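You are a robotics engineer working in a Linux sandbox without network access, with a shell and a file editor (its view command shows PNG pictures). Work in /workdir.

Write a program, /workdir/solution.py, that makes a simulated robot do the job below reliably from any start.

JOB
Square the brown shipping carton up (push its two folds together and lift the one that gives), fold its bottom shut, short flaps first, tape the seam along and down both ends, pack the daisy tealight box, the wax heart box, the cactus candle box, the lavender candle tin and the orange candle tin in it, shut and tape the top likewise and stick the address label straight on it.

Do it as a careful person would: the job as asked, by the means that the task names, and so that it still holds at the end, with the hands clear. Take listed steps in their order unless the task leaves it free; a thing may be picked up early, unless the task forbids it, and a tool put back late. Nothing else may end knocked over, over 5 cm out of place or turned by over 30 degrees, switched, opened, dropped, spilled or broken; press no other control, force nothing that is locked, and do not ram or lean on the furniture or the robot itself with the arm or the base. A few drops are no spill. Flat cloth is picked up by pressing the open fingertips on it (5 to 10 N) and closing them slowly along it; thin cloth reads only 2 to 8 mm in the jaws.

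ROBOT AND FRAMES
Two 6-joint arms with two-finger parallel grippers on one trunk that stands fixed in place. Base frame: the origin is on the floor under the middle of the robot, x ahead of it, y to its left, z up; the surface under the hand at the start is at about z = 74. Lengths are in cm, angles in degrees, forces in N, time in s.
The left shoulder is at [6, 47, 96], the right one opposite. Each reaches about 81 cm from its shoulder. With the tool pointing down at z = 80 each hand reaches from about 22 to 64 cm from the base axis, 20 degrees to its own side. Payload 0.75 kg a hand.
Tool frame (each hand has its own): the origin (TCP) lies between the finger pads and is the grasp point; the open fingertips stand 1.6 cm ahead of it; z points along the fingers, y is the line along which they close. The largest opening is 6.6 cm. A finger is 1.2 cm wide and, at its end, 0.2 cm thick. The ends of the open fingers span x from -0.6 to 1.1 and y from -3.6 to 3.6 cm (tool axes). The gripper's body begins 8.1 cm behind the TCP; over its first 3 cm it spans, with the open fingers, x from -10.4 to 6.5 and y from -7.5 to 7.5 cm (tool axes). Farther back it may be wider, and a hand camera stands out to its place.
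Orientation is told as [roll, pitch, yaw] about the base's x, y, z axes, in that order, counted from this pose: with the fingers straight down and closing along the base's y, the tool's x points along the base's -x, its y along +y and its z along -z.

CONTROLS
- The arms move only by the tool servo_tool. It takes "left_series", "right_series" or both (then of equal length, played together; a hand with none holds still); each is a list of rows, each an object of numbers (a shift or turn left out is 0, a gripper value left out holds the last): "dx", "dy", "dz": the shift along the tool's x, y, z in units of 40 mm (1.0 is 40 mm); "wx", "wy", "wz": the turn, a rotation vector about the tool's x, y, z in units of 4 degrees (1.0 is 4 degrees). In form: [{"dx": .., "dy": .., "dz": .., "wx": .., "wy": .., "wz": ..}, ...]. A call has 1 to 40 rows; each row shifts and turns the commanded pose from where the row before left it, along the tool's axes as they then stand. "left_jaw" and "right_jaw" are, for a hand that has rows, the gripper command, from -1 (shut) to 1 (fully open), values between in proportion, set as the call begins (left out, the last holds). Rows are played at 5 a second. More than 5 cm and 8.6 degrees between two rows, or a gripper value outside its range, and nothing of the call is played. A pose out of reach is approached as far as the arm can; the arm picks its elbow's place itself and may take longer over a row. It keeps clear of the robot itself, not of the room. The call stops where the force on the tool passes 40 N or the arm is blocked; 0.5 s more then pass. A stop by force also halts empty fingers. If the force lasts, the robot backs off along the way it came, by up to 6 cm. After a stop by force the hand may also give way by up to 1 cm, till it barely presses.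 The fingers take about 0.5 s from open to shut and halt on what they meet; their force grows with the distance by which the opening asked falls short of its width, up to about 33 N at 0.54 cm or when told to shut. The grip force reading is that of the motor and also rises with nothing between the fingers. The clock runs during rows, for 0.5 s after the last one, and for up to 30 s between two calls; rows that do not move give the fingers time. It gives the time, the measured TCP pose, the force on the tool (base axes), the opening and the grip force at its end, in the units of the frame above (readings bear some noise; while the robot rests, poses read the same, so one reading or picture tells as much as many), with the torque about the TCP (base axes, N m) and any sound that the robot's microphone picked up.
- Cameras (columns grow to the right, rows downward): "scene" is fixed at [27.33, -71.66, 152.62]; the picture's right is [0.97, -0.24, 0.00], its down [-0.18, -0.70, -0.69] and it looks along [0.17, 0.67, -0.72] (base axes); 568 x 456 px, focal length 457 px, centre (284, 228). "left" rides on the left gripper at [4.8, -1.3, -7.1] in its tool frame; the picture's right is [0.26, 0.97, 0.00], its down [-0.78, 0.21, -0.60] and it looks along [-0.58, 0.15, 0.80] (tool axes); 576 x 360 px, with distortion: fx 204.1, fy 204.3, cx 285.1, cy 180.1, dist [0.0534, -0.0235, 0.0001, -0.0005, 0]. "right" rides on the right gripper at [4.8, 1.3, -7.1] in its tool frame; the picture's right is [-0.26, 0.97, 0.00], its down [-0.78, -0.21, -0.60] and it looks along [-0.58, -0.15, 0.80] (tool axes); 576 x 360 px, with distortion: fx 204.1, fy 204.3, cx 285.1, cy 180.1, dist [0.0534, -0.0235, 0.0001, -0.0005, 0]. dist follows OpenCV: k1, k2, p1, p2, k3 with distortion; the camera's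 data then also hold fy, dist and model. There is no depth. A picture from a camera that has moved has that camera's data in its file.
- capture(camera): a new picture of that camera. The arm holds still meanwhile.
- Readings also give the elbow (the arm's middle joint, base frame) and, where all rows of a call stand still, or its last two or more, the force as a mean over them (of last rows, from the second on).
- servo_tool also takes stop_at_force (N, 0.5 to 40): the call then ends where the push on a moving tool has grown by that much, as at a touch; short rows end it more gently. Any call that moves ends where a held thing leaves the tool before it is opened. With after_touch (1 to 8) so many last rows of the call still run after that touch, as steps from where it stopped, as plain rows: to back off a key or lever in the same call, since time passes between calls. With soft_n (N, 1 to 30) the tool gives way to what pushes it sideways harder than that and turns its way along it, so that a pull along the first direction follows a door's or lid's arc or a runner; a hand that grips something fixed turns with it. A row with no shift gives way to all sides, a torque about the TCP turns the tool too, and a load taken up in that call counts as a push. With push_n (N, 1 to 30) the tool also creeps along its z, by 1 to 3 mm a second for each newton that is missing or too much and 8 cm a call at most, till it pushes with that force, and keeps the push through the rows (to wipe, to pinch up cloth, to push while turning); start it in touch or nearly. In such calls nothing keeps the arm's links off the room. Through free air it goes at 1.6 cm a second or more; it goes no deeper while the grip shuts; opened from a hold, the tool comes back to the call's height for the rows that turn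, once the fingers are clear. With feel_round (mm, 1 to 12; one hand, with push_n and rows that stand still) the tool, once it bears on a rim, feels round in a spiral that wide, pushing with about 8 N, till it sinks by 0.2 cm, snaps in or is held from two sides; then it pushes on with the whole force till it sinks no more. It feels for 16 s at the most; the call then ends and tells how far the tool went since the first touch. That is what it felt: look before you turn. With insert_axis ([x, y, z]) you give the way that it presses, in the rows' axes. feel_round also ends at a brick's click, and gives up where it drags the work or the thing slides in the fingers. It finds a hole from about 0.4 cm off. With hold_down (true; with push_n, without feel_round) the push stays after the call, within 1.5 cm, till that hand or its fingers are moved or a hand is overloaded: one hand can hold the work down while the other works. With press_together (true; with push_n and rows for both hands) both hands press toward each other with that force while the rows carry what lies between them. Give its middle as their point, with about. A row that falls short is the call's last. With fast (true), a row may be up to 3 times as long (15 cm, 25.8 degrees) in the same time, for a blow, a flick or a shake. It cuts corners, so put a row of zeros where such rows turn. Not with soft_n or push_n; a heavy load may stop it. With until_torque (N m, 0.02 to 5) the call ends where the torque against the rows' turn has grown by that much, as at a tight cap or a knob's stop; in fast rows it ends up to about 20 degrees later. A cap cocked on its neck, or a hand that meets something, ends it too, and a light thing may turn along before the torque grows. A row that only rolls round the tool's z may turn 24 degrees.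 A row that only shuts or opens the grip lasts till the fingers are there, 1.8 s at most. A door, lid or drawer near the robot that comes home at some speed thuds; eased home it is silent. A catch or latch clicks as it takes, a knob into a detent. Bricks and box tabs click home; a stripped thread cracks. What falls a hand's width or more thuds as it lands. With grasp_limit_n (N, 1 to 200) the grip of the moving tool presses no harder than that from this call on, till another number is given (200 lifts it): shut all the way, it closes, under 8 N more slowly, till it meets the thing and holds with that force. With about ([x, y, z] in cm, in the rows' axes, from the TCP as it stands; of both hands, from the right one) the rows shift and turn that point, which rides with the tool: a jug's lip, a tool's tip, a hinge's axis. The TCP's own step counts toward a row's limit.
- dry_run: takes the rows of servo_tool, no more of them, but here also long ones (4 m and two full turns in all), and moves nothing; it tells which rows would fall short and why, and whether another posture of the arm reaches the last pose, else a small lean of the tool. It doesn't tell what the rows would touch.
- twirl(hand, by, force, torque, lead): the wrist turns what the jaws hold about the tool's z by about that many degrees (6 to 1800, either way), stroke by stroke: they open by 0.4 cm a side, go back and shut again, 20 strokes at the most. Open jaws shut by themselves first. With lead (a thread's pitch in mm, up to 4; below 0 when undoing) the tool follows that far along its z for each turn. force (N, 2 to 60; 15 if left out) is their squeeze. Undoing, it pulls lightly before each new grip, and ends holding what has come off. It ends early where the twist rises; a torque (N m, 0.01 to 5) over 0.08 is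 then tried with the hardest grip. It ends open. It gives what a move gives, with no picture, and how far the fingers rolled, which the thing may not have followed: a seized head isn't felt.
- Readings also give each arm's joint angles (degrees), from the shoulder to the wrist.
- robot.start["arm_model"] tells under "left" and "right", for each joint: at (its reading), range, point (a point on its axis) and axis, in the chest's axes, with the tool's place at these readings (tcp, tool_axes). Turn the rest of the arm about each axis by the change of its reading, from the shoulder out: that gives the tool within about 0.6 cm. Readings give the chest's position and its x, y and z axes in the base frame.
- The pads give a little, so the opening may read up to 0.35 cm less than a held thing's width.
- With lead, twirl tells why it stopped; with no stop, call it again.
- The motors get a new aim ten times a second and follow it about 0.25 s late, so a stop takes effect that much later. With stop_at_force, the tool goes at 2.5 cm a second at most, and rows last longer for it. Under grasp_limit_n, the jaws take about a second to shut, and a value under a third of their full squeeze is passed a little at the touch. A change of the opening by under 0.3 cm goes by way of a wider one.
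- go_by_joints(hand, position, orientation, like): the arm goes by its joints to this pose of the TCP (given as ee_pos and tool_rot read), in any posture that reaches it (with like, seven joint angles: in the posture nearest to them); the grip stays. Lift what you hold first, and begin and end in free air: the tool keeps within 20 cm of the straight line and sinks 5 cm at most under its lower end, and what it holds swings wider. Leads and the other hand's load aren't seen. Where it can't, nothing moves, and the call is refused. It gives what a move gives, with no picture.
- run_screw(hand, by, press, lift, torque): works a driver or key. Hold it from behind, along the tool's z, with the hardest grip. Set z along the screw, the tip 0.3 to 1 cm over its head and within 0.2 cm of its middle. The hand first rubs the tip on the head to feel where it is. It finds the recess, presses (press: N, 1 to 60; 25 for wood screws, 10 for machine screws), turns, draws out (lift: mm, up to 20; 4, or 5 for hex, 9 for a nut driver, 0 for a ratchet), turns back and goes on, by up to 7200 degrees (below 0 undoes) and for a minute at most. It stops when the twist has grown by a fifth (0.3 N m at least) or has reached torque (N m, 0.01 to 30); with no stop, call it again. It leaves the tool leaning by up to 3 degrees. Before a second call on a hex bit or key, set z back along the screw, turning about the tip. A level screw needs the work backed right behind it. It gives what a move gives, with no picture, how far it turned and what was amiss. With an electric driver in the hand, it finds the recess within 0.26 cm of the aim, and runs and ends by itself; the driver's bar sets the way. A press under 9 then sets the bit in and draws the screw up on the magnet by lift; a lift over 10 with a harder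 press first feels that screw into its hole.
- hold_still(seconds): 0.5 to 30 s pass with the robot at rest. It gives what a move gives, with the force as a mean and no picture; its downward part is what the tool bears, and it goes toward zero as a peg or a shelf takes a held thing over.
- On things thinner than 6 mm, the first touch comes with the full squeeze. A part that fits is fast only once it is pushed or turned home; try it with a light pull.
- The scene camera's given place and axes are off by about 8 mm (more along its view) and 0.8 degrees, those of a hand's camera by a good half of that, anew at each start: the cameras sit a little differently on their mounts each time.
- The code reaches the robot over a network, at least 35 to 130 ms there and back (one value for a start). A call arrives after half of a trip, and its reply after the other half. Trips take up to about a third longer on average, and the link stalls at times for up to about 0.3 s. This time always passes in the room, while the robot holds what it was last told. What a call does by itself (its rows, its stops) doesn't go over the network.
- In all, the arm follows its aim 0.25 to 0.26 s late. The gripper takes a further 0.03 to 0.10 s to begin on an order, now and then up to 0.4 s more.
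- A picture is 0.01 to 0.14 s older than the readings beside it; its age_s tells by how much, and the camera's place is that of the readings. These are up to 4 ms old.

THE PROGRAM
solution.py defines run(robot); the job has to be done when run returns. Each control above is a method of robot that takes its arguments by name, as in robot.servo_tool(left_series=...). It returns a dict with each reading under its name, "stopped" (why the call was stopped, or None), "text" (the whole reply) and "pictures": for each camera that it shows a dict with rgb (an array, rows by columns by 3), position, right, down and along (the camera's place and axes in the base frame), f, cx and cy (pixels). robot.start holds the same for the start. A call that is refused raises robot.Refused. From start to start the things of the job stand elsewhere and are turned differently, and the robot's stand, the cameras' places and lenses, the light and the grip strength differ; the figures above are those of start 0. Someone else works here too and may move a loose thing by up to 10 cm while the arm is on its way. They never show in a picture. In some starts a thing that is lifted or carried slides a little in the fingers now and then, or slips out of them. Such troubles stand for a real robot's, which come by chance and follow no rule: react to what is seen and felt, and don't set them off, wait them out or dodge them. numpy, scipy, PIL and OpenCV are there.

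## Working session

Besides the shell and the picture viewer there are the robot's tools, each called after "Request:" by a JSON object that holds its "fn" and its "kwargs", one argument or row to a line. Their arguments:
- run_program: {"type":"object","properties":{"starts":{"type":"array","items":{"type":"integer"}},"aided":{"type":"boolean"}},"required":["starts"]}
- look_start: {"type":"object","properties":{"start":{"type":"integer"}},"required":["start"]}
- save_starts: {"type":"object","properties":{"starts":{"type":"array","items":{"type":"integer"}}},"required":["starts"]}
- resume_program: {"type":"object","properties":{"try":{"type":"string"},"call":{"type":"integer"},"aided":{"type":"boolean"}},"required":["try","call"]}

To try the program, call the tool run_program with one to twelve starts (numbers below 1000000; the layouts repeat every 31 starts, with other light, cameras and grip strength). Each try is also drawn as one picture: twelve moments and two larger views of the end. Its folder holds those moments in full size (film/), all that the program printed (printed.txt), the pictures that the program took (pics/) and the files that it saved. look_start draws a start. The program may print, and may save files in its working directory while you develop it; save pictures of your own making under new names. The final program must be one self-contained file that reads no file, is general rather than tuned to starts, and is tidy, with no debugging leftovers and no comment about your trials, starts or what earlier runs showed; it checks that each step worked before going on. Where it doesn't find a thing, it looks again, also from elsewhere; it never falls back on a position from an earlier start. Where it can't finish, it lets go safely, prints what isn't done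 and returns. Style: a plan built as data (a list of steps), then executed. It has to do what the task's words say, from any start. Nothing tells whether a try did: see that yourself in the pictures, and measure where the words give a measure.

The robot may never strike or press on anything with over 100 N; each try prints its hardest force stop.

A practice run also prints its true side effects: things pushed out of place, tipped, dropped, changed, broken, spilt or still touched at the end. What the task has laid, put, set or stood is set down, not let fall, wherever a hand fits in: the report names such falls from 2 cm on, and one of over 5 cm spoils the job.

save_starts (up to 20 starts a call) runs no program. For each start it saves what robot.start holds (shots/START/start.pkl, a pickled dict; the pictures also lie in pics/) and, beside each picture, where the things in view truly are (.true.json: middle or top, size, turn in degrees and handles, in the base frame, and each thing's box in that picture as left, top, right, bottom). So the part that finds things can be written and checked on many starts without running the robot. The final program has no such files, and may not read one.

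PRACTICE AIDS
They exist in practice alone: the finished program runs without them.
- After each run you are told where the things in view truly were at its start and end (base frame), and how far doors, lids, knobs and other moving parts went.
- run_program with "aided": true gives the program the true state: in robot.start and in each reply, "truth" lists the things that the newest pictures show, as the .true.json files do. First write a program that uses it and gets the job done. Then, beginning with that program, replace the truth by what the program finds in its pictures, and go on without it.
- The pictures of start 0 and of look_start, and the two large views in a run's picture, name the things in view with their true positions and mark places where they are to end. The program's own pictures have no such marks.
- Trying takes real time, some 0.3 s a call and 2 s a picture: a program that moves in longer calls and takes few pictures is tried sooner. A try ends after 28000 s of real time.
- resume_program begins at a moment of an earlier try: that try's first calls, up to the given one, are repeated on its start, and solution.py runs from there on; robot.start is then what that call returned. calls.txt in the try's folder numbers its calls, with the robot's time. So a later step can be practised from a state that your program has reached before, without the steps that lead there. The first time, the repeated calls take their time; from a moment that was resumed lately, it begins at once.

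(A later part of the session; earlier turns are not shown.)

Request:
{"fn": "resume_program", "kwargs": {
  "try": "053_start0",
  "call": 116,
  "aided": true
}}

```text
start 0: the program ran to its end; ended at 321 s after 25 calls; force stops 0; side effects: parcel back bottom is still touched; parcel front bottom is still touched; parcel gun is still touched; picture: runs/055_start0/film.png
truly, at the start (base frame, cm): brown shipping carton middle [44.3, -13.3, 74.2], turned -73.0 degrees; daisy tealight box middle [44.3, 22.4, 75.2], turned -118.0 degrees; brown shipping carton inside top [40.0, -14.6, 82.8], turned -73.0 degrees; wax heart box middle [33.8, 15.2, 75.3], turned 15.0 degrees; cactus candle box middle [48.7, 12.1, 76.0], turned 119.0 degrees; lavender candle tin middle [31.0, 5.6, 75.9], turned 174.0 degrees; orange candle tin middle [59.4, 23.6, 75.9], turned -81.0 degrees; address label middle [58.9, 12.2, 81.5], turned -92.0 degrees; brown shipping carton left bottom flap middle [34.6, -12.6, 74.9], turned to 0.0 degrees (shut 90.0, open 0.0); brown shipping carton front bottom flap middle [35.3, -16.1, 74.2], turned to 0.0 degrees (shut 90.0, open 0.0); brown shipping carton left wall middle [43.2, -10.0, 74.9], turned to 2.0 degrees (shut 90.0, open 0.0); label feeder middle [61.5, 12.1, 77.7], turned -92.0 degrees; brown shipping carton left top flap middle [51.8, -7.3, 74.9], turned to 0.0 degrees (shut 90.0, open 0.0); brown shipping carton front top flap middle [53.2, -10.5, 74.2], turned to 0.0 degrees (shut 90.0, open 0.0); brown shipping carton back bottom flap middle [40.4, -32.3, 75.2], turned to 0.0 degrees (shut 90.0, open 0.0); brown shipping carton back wall middle [49.3, -29.5, 75.2], turned to 178.0 degrees (shut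 90.0, open 0.0)
truly, at the end (base frame, cm): brown shipping carton middle [33.4, -20.7, 87.6], turned -50.0 degrees; daisy tealight box middle [44.3, 22.4, 75.2], turned -118.0 degrees; brown shipping carton inside top [40.0, -15.2, 92.1], turned -50.0 degrees; wax heart box middle [33.8, 15.2, 75.3], turned 15.0 degrees; cactus candle box middle [48.7, 12.1, 76.0], turned 119.0 degrees; orange candle tin middle [59.4, 23.6, 75.9], turned -81.0 degrees; address label middle [58.9, 12.2, 81.5], turned -92.0 degrees; brown shipping carton left bottom flap middle [35.0, -9.2, 92.3], turned to 90.0 degrees (shut 90.0, open 0.0); brown shipping carton left wall middle [32.3, -5.8, 87.6], turned to 89.8 degrees (shut 90.0, open 0.0); red tape gun middle [51.6, -28.8, 105.4], turned 137.0 degrees; brown shipping carton back bottom flap middle [43.4, -12.4, 92.7], turned to 90.3 degrees (shut 90.0, open 0.0); brown shipping carton front bottom flap middle [36.7, -18.0, 92.7], turned to 90.3 degrees (shut 90.0, open 0.0); brown shipping carton back wall middle [46.8, -9.7, 87.6], turned to 90.2 degrees (shut 90.0, open 0.0); brown shipping carton left top flap middle [32.3, -5.8, 78.6], turned to 0.0 degrees (shut 90.0, open 0.0); brown shipping carton right bottom flap middle [45.1, -21.3, 92.3], turned to 90.0 degrees (shut 90.0, open 0.0); brown shipping carton front top flap middle [33.5, -20.7, 78.3], turned to 1.8 degrees (shut 90.0, open 0.0)
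truly, parts that move: brown shipping carton left bottom flap turns from 90 (shut) to 0 (open) degrees: 0 at the start, 0 to 90 on the way, 90 at the end; brown shipping carton front bottom flap turns from 90 (shut) to 0 (open) degrees: 0 at the start, 0 to 90.3 on the way, 90.3 at the end; brown shipping carton left wall turns from 90 (shut) to 0 (open) degrees: 2 at the start, 2 to 89.8 on the way, 89.8 at the end; brown shipping carton left top flap turns from 90 (shut) to 0 (open) degrees: 0 at the start, 0 to 0 on the way, 0 at the end; brown shipping carton front top flap turns from 90 (shut) to 0 (open) degrees: 0 at the start, 0 to 2.2 on the way, 1.8 at the end; brown shipping carton back bottom flap turns from 90 (shut) to 0 (open) degrees: 0 at the start, 0 to 90.3 on the way, 90.3 at the end; brown shipping carton back wall turns from 90 (shut) to 0 (open) degrees: 178 at the start, 90.2 to 178 on the way, 90.2 at the end; brown shipping carton right bottom flap turns from 90 (shut) to 0 (open) degrees: 90 at the start, 90 to 90 on the way, 90 at the end
Could not tape the bottom: the tape has parted.
```

```bash
cd /workdir && dev/lg
```

```text
#### runs/055_start0
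 find tape g [44.9 -54.3] 9 [0.12 0.07 0.45] 0.95 0.97
 carton 0 [40.3 -15] 130 0 [90 90 89 90] 0.08 0.91
 in hand [-0.53 -0.12 -0.57 -0.18 -0.48 -0.19] [0.11 0.08 0.22 0.88 1.15 0.79] 0.76
#133 tape ready est [-15 -0.5 -0.2] -51 true [-14.8 -0.3 -0.6] -50 rips 0 d=[-0.1 0.2 0] dyaw=-0
#134 tape [-12.4 0 -90 -51 4 0] est [-13.5 -0.3 0.9] -51 true [-13.7 0 0] -49 rips 0 
#135 tape [-12.4 0 -90 -51 6 0] est [-13.3 -0.2 1.2] -51 true [-13.7 0.1 -0.2] -48 rips 0 
#136 tape [-12.4 0 -90 -51 8 0] est [-12.8 0 1.5] -52 true [-13.6 0.4 -0.6] -46 rips 0 
#137 tape [-12.4 0 -90 -51 10 0] est [-12.8 0.1 1.6] -52 true [-13.5 0.2 -0.5] -46 rips 0 
#138 tape [-12.4 4.3 -90 -54 10 1.5] est [-12.1 0.1 5.2] -56 true [-13.5 1.3 1.9] -46 rips 1 
#139 tape [-11 5.9 0 -35 0 2] est [-10.2 -0.2 8] -36 true [-10.7 0.3 6.8] -33 rips 0 
 TEXT 140 ['heard: snap, rip']
#140 tape [-8.5 5.2 0 -20 9 1] est [-8.5 -0.2 6.8] -20 true [-7.9 0.9 6.5] -21 rips 1 SNAP 
#141 !!TROUBLE the tape has parted ['tape_seam', 'lay_tape'] d=[0.1 0.3 0] dyaw=0 tilt 90 lW 90 rW 90 B:90,90,90,90 T:0,0,2,?
wall 52 cpu 3
```

```bash
cd /workdir && ls && wc -l src/*.py
```

```text
dev
pics
runs
shots
solution.py
src
start0
tmp
  140 src/a_geometry.py
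  124 src/b_arm.py
  271 src/c_motion.py
  155 src/d_things.py
  228 src/e_vision.py
  166 src/f_job.py
  289 src/g_carton.py
  154 src/h_tape.py
  225 src/i_goods.py
   79 src/j_plan.py
 1831 total
```

```bash
cd /workdir && cat src/a_geometry.py src/b_arm.py src/c_motion.py
```

```text
"""Erect a flat shipping carton, tape its bottom, pack five goods, tape the top and stick the label on.

Lengths are in cm, angles in degrees, forces in N and torques in N m. PLAN, at the end of the file, lists the steps.
"""
import functools
import itertools
from dataclasses import dataclass, field, replace

import cv2
import numpy as np
from scipy.ndimage import map_coordinates
from scipy.spatial.distance import cdist
from scipy.spatial.transform import Rotation


class Trouble(Exception):
    """A step did not work out."""


# ---------------------------------------------------------------------------------------------------------------------
# Geometry
# ---------------------------------------------------------------------------------------------------------------------

X, Y, Z = np.eye(3)
SIDES = (1, -1)
TABLE = 74.0


def vec(*values):
    return np.array(values, float)


def unit(a):
    return a / np.linalg.norm(a, axis=-1, keepdims=True)


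def sin(degrees):
    return np.sin(np.radians(degrees))


def cos(degrees):
    return np.cos(np.radians(degrees))


def atan2(y, x):
    return np.degrees(np.arctan2(y, x))


def wrap(degrees, period=360):
    return (degrees + period / 2) % period - period / 2


def turn(axis, degrees):
    """The rotation about an axis; a stack of rotations for an array of angles."""
    x, y, z = axis / np.sqrt(axis @ axis)
    skew = np.array([[0, -z, y], [z, 0, -x], [-y, x, 0]])
    angle = np.asarray(degrees, float)[..., None, None]
    return np.eye(3) + sin(angle) * skew + (1 - cos(angle)) * (skew @ skew)


def from_rotvec(degrees):
    return Rotation.from_rotvec(np.radians(degrees)).as_matrix()


def to_rotvec(axes):
    return np.degrees(Rotation.from_matrix(axes).as_rotvec())


def angle_between(a, b):
    """The angle of the turn between two sets of axes, or stacks of them."""
    return np.degrees(np.arccos(np.clip(((a * b).sum((-1, -2)) - 1) / 2, -1, 1)))


def axes_along(z, y):
    """Axes with the given z and a y as near as can be to the given one."""
    z = unit(z)
    y = unit(y - z * (z @ y))
    return np.c_[np.cross(y, z), y, z]


class Pose:
    """A place p and axes R. Poses compose with @; called with points, a pose carries them out of its own frame."""

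    def __init__(self, p=(0, 0, 0), R=np.eye(3)):
        self.p, self.R = np.array(p, float), np.array(R, float)

    def __matmul__(self, other):
        return Pose(self(other.p), self.R @ other.R)

    def __call__(self, *points):
        return self.p + np.asarray(points[0] if len(points) == 1 else points, float) @ self.R.T

    def local(self, points):
        return (points - self.p) @ self.R

    def inverse(self):
        return Pose(-self.p @ self.R, self.R.T)

    def shifted(self, by):
        return Pose(self.p + by, self.R)

    def toward(self, other, share):
        return Pose(self.p + share * (other.p - self.p), self.R @ from_rotvec(share * to_rotvec(self.R.T @ other.R)))

    @property
    def yaw(self):
        return atan2(self.R[1, 0], self.R[0, 0])


def level(x, y, z, yaw):
    return Pose((x, y, z), turn(Z, yaw))


@dataclass(eq=False)
class Block:
    """A box-shaped obstacle."""
    pose: Pose
    half: tuple

    def distance(self, points):
        beyond = np.abs(self.pose.local(points)) - self.half
        outside = np.maximum(beyond, 0)
        inside = np.minimum(np.maximum(np.maximum(beyond[..., 0], beyond[..., 1]), beyond[..., 2]), 0)
        return np.sqrt(np.einsum("...i,...i", outside, outside)) + inside

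    def pierced(self, eye, points):
        """Whether the lines of sight from an eye through points meet the block."""
        origin, rays = self.pose.local(eye), (points - eye) @ self.pose.R + 1e-9
        middle, half = -origin / rays, np.abs(self.half / rays)
        return np.maximum((middle - half).max(-1), 0) < (middle + half).min(-1)


def placed(blocks, pose):
    return [Block(pose @ block.pose, block.half) for block in blocks]


def lattice(*ticks):
    return np.stack(np.meshgrid(*ticks, indexing="ij"), -1).reshape(-1, len(ticks)).astype(float)


# ---------------------------------------------------------------------------------------------------------------------
# The arms: kinematics, hull, softness
# ---------------------------------------------------------------------------------------------------------------------

UPPER_ARM, FOREARM, HAND, ELBOW_KINK = 30.59, 30.0, 20.0, 11.3
REACH = 59.8
JOINT_LOW, JOINT_HIGH = vec(-80, -60, 20, -168, -100, -168), vec(120, 69, 172, 168, 122, 168)
STIFFNESS = vec(2.0, 2.7, 4.5, 1.3, 1.0, 0.3)  # N m per degree
FINGERTIP, WIDE, SHUT = 1.6, 6.6, 0.3
POINTING_DOWN = np.diag([-1.0, 1.0, -1.0])


def fingertip_at(point, axes, x=0.25, y=0.0):
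    """The tool pose that puts a place on the line of the fingertips at a point."""
    return Pose(point - axes @ vec(x, y, FINGERTIP), axes)


class Arm:
    """One arm. Joint angles and poses are true ones: readings plus the errors that calibration has found."""

    def __init__(self, name):
        self.name = name
        self.sign = 1 if name == "right" else -1
        self.zero_error = np.zeros(6)
        self.base_error = np.zeros(3)
        self.q = np.zeros(6)          # where the joints are meant to be
        self.give = np.zeros(6)       # how far beyond that they are commanded, in order to press
        self.rubbing = np.zeros(6)    # which way each joint's friction is loaded, from -1 to 1
        self.command = Pose()         # the pose that the robot was last told, in its own reckoning
        self.opening = WIDE
        self.load = np.zeros((0, 4))  # balls (x, y, z, radius) that cover the held thing, in the tool frame

    @property
    def shoulder(self):
        return vec(6, -47 * self.sign, 96) + self.base_error

    def links(self, q):
        """Elbow, wrist and tool axes for joint angles, or for a stack of them."""
        waist = turn(Z, self.sign * q[..., 0])
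        elbow = self.shoulder + UPPER_ARM * (waist @ turn(Y, q[..., 1] + ELBOW_KINK))[..., 2]
        forearm = waist @ turn(Y, q[..., 1] + q[..., 2])
        tool = forearm @ turn(Z, self.sign * q[..., 3]) @ turn(Y, q[..., 4]) @ turn(Z, self.sign * q[..., 5])
        return elbow, elbow + FOREARM * forearm[..., 2], tool

    def pose_at(self, q):
        _, wrist, tool = self.links(q)
        return Pose(wrist + HAND * tool[:, 2], tool)

    @property
    def pose(self):
        return self.pose_at(self.q)

    def solve(self, p, R):
        """Joint angles, with the wrist bent downward, and the shoulder-to-wrist distance for stacks of tool poses."""
        wrist = p - HAND * R[..., 2] - self.shoulder
        stretch = np.linalg.norm(wrist, axis=-1)
        heading = atan2(wrist[..., 1], wrist[..., 0])
        bend = np.degrees(np.arccos(np.clip(
            (stretch ** 2 - UPPER_ARM ** 2 - FOREARM ** 2) / (2 * UPPER_ARM * FOREARM), -1, 1)))
        lean = (atan2(np.hypot(wrist[..., 0], wrist[..., 1]), wrist[..., 2])
                - atan2(FOREARM * sin(bend), UPPER_ARM + FOREARM * cos(bend)))
        rest = np.swapaxes(turn(Z, heading) @ turn(Y, lean + bend), -1, -2) @ R
        return np.stack([self.sign * heading, lean - ELBOW_KINK, bend + ELBOW_KINK,
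                         self.sign * atan2(rest[..., 1, 2], rest[..., 0, 2]),
                         np.degrees(np.arccos(np.clip(rest[..., 2, 2], -1, 1))),
                         self.sign * atan2(rest[..., 2, 1], -rest[..., 2, 0])], -1), stretch

    def joints_for(self, pose, like=None):
        """Joint angles for a pose; with like, in that one of the wrist's two postures which is nearer to these."""
        q, stretch = self.solve(pose.p, pose.R)
        if like is not None:
            flipped = vec(*q[:3], wrap(q[3] + 180), -q[4], wrap(q[5] + 180))
            q = min(q, flipped, key=lambda option: np.abs(option - like).sum())
        if stretch > REACH or (q < JOINT_LOW).any() or (q > JOINT_HIGH).any():
            raise Trouble(f"the {self.name} arm does not reach {pose.p.round(1)} (joints {q.round()})")
        return q

    @staticmethod
    def comfort(q, stretch):
        """How far postures are from the arm's limits and from a straight wrist, on the scale of a clearance."""
        wrist_limit = np.where(np.abs(q[..., 5]) > 125, 100, 120)
        return np.min([(REACH - 0.3 - stretch) * 0.7, (68 - q[..., 1]) / 3, (155 - q[..., 2]) / 6,
                       (150 - np.abs(q[..., 3])) / 8, (q[..., 4] - 10) / 8, (wrist_limit - q[..., 4]) / 5,
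                       (165 - np.abs(q[..., 5])) / 8], 0)

    def give_for(self, q, force, moment):
        """How far beyond q the joints must be commanded for the tool to exert a force and a moment."""
        _, wrist, tool = self.links(q + np.r_[np.zeros((1, 6)), np.eye(6) * 0.01])
        places = (wrist + HAND * tool[..., 2]) / 100
        work = (places[1:] - places[0]) @ force + np.radians(to_rotvec(tool[1:] @ tool[0].T)) @ moment
        return work / np.radians(0.01) / STIFFNESS

    def softness(self, q):
        """By how much the joints sag under the arm's weight, and by how much they stick."""
        elbow, wrist, tool = self.links(q)
        outward = turn(Z, self.sign * q[0])[:, 0]
        weight = (0.079 * (elbow - self.shoulder) + 0.113 * (wrist - self.shoulder) + 0.74 * tool[:, 2]) @ outward
        return vec(0, 0.17 * weight, -0.1, 0, 0.15, 0), vec(0.15, 0.68 + 0.11 * abs(weight), 0.6, 0.3, 0.35, 0.3)

    def command_for(self, q):
        """The pose to tell the robot so that the joints come to rest at q."""
        sag, friction = self.softness(q)
        return self.pose_at(q - self.zero_error - sag + friction * self.rubbing).shifted(-self.base_error)

    def hand_balls(self, opening):
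        """Balls (x, y, z, radius) that cover the hand, in the tool frame."""
        finger = [(0.25, 0.2, 0.9, 0.7), (0.2, 0.5, -1.3, 1.0), (0.1, 0.9, -3.5, 1.5), (-1.2, 1.3, -6, 1.5),
                  (1.2, 1.3, -6, 1.5)]
        fingers = [(x, side * (opening / 2 + y), z, radius) for x, y, z, radius in finger for side in SIDES]
        rail = [(x, y, -9.3, 1.7) for x in (-2, 2) for y in (-6, -3, 0, 3, 6)]
        bracket = [(x, y, z, 1.8) for x, z in ((-8, -12.2), (-10.2, -11.3)) for y in (-1.2, 1.2)]
        rest = [(-5, 0, -12.3, 2.4), (4.9, 1.3 * self.sign, -8.4, 1.8), (0, 0, -13, 3.2), (0, 0, -17, 3.4),
                (0, 0, -20, 3.6)]
        return np.array(fingers + rail + bracket + rest)

    def hull(self, q, balls):
        """Centres and radii of balls that cover the hand and the arm, for a stack of joint angles."""
        elbow, wrist, tool = self.links(q)
        hand = wrist[:, None] + (balls[:, :3] + HAND * Z) @ np.swapaxes(tool, 1, 2)
        shares = np.linspace(0, 1, 7)[1:, None]
        forearm = wrist[:, None] + (elbow - wrist)[:, None] * shares
        return np.concatenate([hand, forearm], 1), np.r_[balls[:, 3], 3, 3, 3, 3.5, 4, 5]


# ---------------------------------------------------------------------------------------------------------------------
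# Moving
# ---------------------------------------------------------------------------------------------------------------------

ROWS_PER_SECOND, ROWS_PER_CALL = 5, 40
AMPLE = 1.5  # a gap beyond which more room is of no further use
ATTITUDES = np.array([turn(Z, heading) @ turn(Y, lean) @ turn(Z, roll - heading) @ POINTING_DOWN
                      for lean in range(0, 91, 6)
                      for heading in np.linspace(0, 360, max(1, int(40 * sin(lean))), endpoint=False)
                      for roll in range(0, 360, 15)])


@dataclass
class Press:
    """A waypoint at which the tool is to exert a force and a moment."""
    pose: Pose
    force: np.ndarray = field(default_factory=lambda: np.zeros(3))
    moment: np.ndarray = field(default_factory=lambda: np.zeros(3))


def gap_to(obstacles, centres, radii):
    """The least gap, as far as it matters, between balls and obstacles, for each set of centres."""
    gap = np.full(centres.shape[:-1], 12.0)
    low, high = centres.reshape(-1, 3).min(0), centres.reshape(-1, 3).max(0)
    for block in obstacles:
        extent = np.abs(block.pose.R) @ block.half + 9
        if (block.pose.p + extent > low).all() and (block.pose.p - extent < high).all():
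            gap = np.minimum(gap, block.distance(centres))
    return (gap - radii).min(-1)


def touching(point, normal, axes, opening=0.0):
    """The tool's place, or a stack of places, at which the foremost corner of its fingertips meets a surface."""
    proud = 0.6 * np.abs(axes[..., 0] @ normal) + (opening / 2 + 0.2) * np.abs(axes[..., 1] @ normal)
    return point + proud[..., None] * normal - axes @ vec(0.25, 0, FINGERTIP)


def touch(point, normal, axes, force=0.0):
    """The waypoint at which the fingertips push square on a surface."""
    return Press(Pose(touching(point, normal, axes), axes), -force * normal)


def astride(line, normal, leans=range(-75, 76, 5)):
    """The attitudes that put both fingertips on a line in a surface."""
    return np.array([turn(line, lean) @ axes_along(-normal, side * line) for side in SIDES for lean in leans])


@dataclass
class Stage:
    """A moment of a stroke: the tool poses that would serve, what is in the way, and a cost for each pose."""
    places: np.ndarray
    attitudes: np.ndarray
    obstacles: list
    cost: np.ndarray = 0.0


def choose_attitudes(arm, stages, opening):
    """One attitude for each stage, with room for the hand, easy postures and little turning; and the least ease."""
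    balls = arm.hand_balls(opening)
    balls[:, 3] -= np.clip(1.5 + 0.2 * balls[:, 2], 0, 2) + (balls[:, 2] > 0)
    trail = []
    for stage in stages:
        q, stretch = arm.solve(stage.places, stage.attitudes)
        ease = np.minimum(arm.comfort(q, stretch), AMPLE)
        near = np.flatnonzero(ease > ease.max() - 3)
        q, cost = q[near], np.broadcast_to(stage.cost, len(ease))[near]
        ease = np.minimum(ease[near], gap_to(stage.obstacles, *arm.hull(q, balls)))
        cost = cost + (AMPLE - ease) * (1 + AMPLE - ease) + np.abs(q[:, [3, 5]]).sum(1) / 2000
        kept = np.flatnonzero(cost < cost.min() + 6)
        kept = kept[np.argsort(cost[kept])[:1200]]
        q, ease, cost, attitudes, before = q[kept], ease[kept], cost[kept], stage.attitudes[near[kept]], None
        if trail:
            last_q, _, last_cost, last_attitudes, _ = trail[-1]
            total = (last_cost + 5 * cdist(attitudes.reshape(-1, 9), last_attitudes.reshape(-1, 9), "sqeuclidean")
                     + np.maximum(cdist(q, last_q, "chebyshev") - 50, 0) / 4)
            before, cost = total.argmin(1), cost + total.min(1)
        trail.append((q, ease, cost, attitudes, before))
    index, chosen, least = np.argmin(trail[-1][2]), [], AMPLE
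    for _, ease, _, attitudes, before in reversed(trail):
        chosen.insert(0, attitudes[index])
        least = min(least, ease[index])
        index = None if before is None else before[index]
    return chosen, least


def attitude_at(value, keys, attitudes):
    """The attitude at a value between rising keys."""
    mark = np.interp(value, keys, np.arange(len(keys)))
    return Pose(R=attitudes[int(mark)]).toward(Pose(R=attitudes[int(np.ceil(mark))]), mark % 1).R


class Body:
    """Both arms and the link to the robot."""

    def __init__(self, robot):
        self.robot = robot
        self.reading = robot.start
        self.heard = ""
        self.left, self.right = self.arms = Arm("left"), Arm("right")
        for arm in self.arms:
            arm.q = self.joints(arm)
            droop = arm.q[[1, 2, 4]].sum() - 180
            arm.command = Pose(arm.pose_at(arm.q - droop * vec(0, 0.78, 0.22, 0, 0, 0)).p, POINTING_DOWN)

    def other(self, arm):
        return self.left if arm is self.right else self.right

    def joints(self, arm):
        return np.delete(self.reading[f"{arm.name}_joint angles"], 2) + arm.zero_error

    def tool(self, arm):
        """Where the tool truly is."""
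        return arm.pose_at(self.joints(arm))

    def width(self, arm):
        return self.reading[f"{arm.name}_grip_width"]

    def play(self, tracks, jaws=None, **options):
        """Send each arm along its track, a list of (joint angles, give) with one entry a row."""
        commands = {}
        for arm, track in tracks.items():
            commands[arm] = [arm.command]
            for q, give in track:
                arm.rubbing = np.clip(arm.rubbing + (q - arm.q) / 0.25, -1, 1)
                arm.q, arm.give = q, give
                commands[arm].append(arm.command_for(q + give))
            arm.command = commands[arm][-1]
        steps = {arm: [a.inverse() @ b for a, b in zip(poses, poses[1:])] for arm, poses in commands.items()}
        rows = {arm: [] for arm in tracks}
        for together in zip(*steps.values()):
            parts = 1 + int(max(max(np.linalg.norm(s.p) / 4.9, angle_between(s.R, np.eye(3)) / 8.4) for s in together))
            for arm, step in zip(steps, together):
                poses = [Pose().toward(step, part / parts) for part in range(parts + 1)]
                for a, b in zip(poses, poses[1:]):
                    row = np.r_[a.local(b.p), to_rotvec(a.R.T @ b.R)] / 4
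                    rows[arm].append(dict(zip(("dx", "dy", "dz", "wx", "wy", "wz"), row.tolist())))
        for arm, opening in (jaws or {}).items():
            arm.opening = opening
            options[f"{arm.name}_jaw"] = float(np.clip(2 * opening / WIDE - 1, -1, 1))
        self.heard = ""
        for begin in range(0, max(map(len, rows.values())), ROWS_PER_CALL):
            series = {f"{arm.name}_series": row[begin:begin + ROWS_PER_CALL] for arm, row in rows.items()}
            self.reading = self.robot.servo_tool(**series, **options)
            text = self.reading["text"]
            self.heard += " ".join(line for line in text.split("\n") if line.startswith("heard"))
            if self.reading["stopped"] or "out of reach" in text:
                for arm in tracks:
                    arm.q, arm.give = self.joints(arm), np.zeros(6)
                    arm.rubbing = np.divide(*arm.softness(arm.q)) * bool(self.reading["stopped"])
                    arm.command = arm.command_for(arm.q)
                raise Trouble(f"a move ended early: {self.reading['stopped'] or 'out of reach'}")

    def anchor(self, arm, drift=0.3):
        """Take the arm, which must hang free, to be meant where it is.

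        Of the way by which it has missed its aim, a share is put down to drift of the command, the rest to friction.
        """
        q = self.joints(arm)
        arm.rubbing = np.clip(arm.rubbing + (1 - drift) * (arm.q + arm.give - q) / arm.softness(q)[1], -1.4, 1.4)
        arm.q, arm.give = q, np.zeros(6)
        arm.command = arm.command_for(q)

    def stroke(self, paths, speed=5.0, turn_rate=30.0, dwell=0.0, **options):
        """Move tools in step along straight lines through waypoints, each a Pose or a Press, and dwell at the last."""
        tracks = {arm: [(arm.q, arm.give)] for arm in paths}
        for waypoints in zip(*paths.values()):
            goals = [goal if isinstance(goal, Press) else Press(goal) for goal in waypoints]
            starts = [arm.pose_at(tracks[arm][-1][0]) for arm in paths]
            seconds = max(max(np.linalg.norm(goal.pose.p - start.p) / speed,
                              angle_between(goal.pose.R, start.R) / turn_rate) for goal, start in zip(goals, starts))
            ends = [arm.give_for(arm.joints_for(goal.pose, tracks[arm][-1][0]), goal.force, goal.moment)
                    for arm, goal in zip(paths, goals)]
            seconds = max(seconds, *(np.abs(end - tracks[arm][-1][1]).max() / 3 for arm, end in zip(paths, ends)))
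            shares = np.linspace(0, 1, 2 + int(seconds * ROWS_PER_SECOND))[1:]
            for arm, start, goal, end in zip(paths, starts, goals, ends):
                give = tracks[arm][-1][1]
                for share in shares:
                    q = arm.joints_for(start.toward(goal.pose, share), tracks[arm][-1][0])
                    tracks[arm].append((q, give + share * (end - give)))
        rest = round(dwell * ROWS_PER_SECOND)
        self.play({arm: track[1:] + track[-1:] * rest for arm, track in tracks.items()}, **options)

    def move(self, arm, *waypoints, **options):
        self.stroke({arm: waypoints}, **options)

    def together(self, *moments, **options):
        """Move both tools through moments, each a waypoint for either arm."""
        self.stroke({arm: [moment[arm] for moment in moments] for arm in self.arms}, **options)

    def settle(self, arm, pose, tolerance=0.2, **options):
        """Move to a pose in free air, and make up for what the soft joints leave over."""
        for _ in range(3):
            self.move(arm, pose, **options)
            self.anchor(arm, 0.8)
            if np.linalg.norm(arm.pose.p - pose.p) < tolerance:
                break

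    def lag(self, arm):
        """How far the tool is from where it is meant to be."""
        return self.tool(arm).p - arm.pose.p

    def wait(self, seconds):
        self.reading = self.robot.hold_still(seconds=seconds)

    def set_jaws(self, arm, opening, seconds=0.4, **options):
        self.play({arm: [(arm.q, arm.give)] * round(seconds * ROWS_PER_SECOND)}, {arm: opening}, **options)

    def clearance(self, arm, q, obstacles, opening):
        """The least gap around the arm and its load, the other arm included, for a stack of joint angles."""
        other = self.other(arm)
        centres, radii = arm.hull(q, np.r_[arm.hand_balls(opening), arm.load])
        (theirs,), their_radii = other.hull(other.q[None], np.r_[other.hand_balls(other.opening), other.load])
        apart = (cdist(centres.reshape(-1, 3), theirs) - their_radii).min(1).reshape(centres.shape[:2])
        return np.minimum(gap_to(obstacles, centres, radii), (apart - radii).min(1))

    def ease(self, arm, places, attitudes, obstacles, opening):
        """For a stack of tool poses, the lesser of comfort and clearance, and the joint angles."""
        q, stretch = arm.solve(places, attitudes)
        ease = arm.comfort(q, stretch)
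        usable = ease > 0
        if usable.any():
            ease[usable] = np.minimum(ease[usable], self.clearance(arm, q[usable], obstacles, opening))
        return ease, q

    def route(self, arm, goal, obstacles, opening, room=2.5):
        """Joint angles to pass on the way to goal, found by jiggling two via points until the way is clear."""
        weights = vec(1, 1, 0.8, 0.35, 0.35, 0.25)
        at_start, at_goal = self.clearance(arm, np.array([arm.q, goal]), obstacles, opening)

        def judge(vias):
            nodes = np.array([arm.q, *vias, goal])
            marks = np.r_[0, np.cumsum(np.linalg.norm(np.diff(nodes, axis=0) * weights, axis=1))]
            along = np.linspace(0, marks[-1], int(marks[-1] / 2) + 3)
            q = np.array([np.interp(along, marks, joint) for joint in nodes.T]).T
            needed = np.minimum(room, np.minimum(at_start + 0.15 * along, at_goal + 0.15 * along[::-1]) - 0.1)
            lack = np.maximum(needed - self.clearance(arm, q, obstacles, opening), 0)
            return marks[-1] + 40 * lack.max() + 3 * lack.sum(), (lack - 0.6 * np.maximum(needed, 0.8)).max(), lack.max()

        chance = np.random.default_rng(0)
        straight = np.array([arm.q + (goal - arm.q) * share for share in (0.25, 0.75)])
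        for raised in (0, 15, 30, 45):
            best = straight - raised * vec(0, 1, 0.3, 0, 0, 0)
            verdict = judge(best)
            for attempt in range(400):
                if verdict[2] == 0 and (attempt == 0 or attempt > 100):
                    break
                jiggle = chance.normal(size=(chance.choice([1, 2]), 6)) * chance.choice([2, 5, 12]) / weights ** 0.7
                vias = np.clip(best + jiggle * (chance.random((2, 1)) < 0.75),
                               (-60, -45, 30, -160, 12, -165), (100, 66, 165, 160, 110, 165))
                if (rival := judge(vias)) < verdict:
                    best, verdict = vias, rival
            if verdict[1] <= 0:
                return [*best, goal]
        raise Trouble(f"no clear way for the {arm.name} arm")

    def travel(self, arm, goal, obstacles, opening=None, speed=18.0):
        """Go through free air to a pose or to joint angles."""
        goal = arm.joints_for(goal) if isinstance(goal, Pose) else goal
        nodes = [arm.q, *self.route(arm, goal, obstacles, arm.opening if opening is None else opening)]
        fine = np.concatenate([np.linspace(a, b, 30) for a, b in zip(nodes, nodes[1:])])
        _, wrist, tool = arm.links(fine)
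        seconds = np.max([np.linalg.norm(np.diff(wrist + HAND * tool[..., 2], axis=0), axis=1) / speed,
                          angle_between(tool[1:], tool[:-1]) / 38, np.abs(np.diff(fine, axis=0)).max(1) / 60], 0)
        rows = np.r_[0, np.cumsum(seconds)] * ROWS_PER_SECOND
        pace = np.r_[0.35, 0.7, np.ones(int(rows[-1])), 0.75, 0.5, 0.3, 0.15]
        times = np.cumsum(pace) / pace.sum() * rows[-1]
        track = np.array([np.interp(times, rows, joint) for joint in fine.T]).T
        self.play({arm: [(q, np.zeros(6)) for q in track]}, None if opening is None else {arm: opening})
        self.anchor(arm, 0.2)
```

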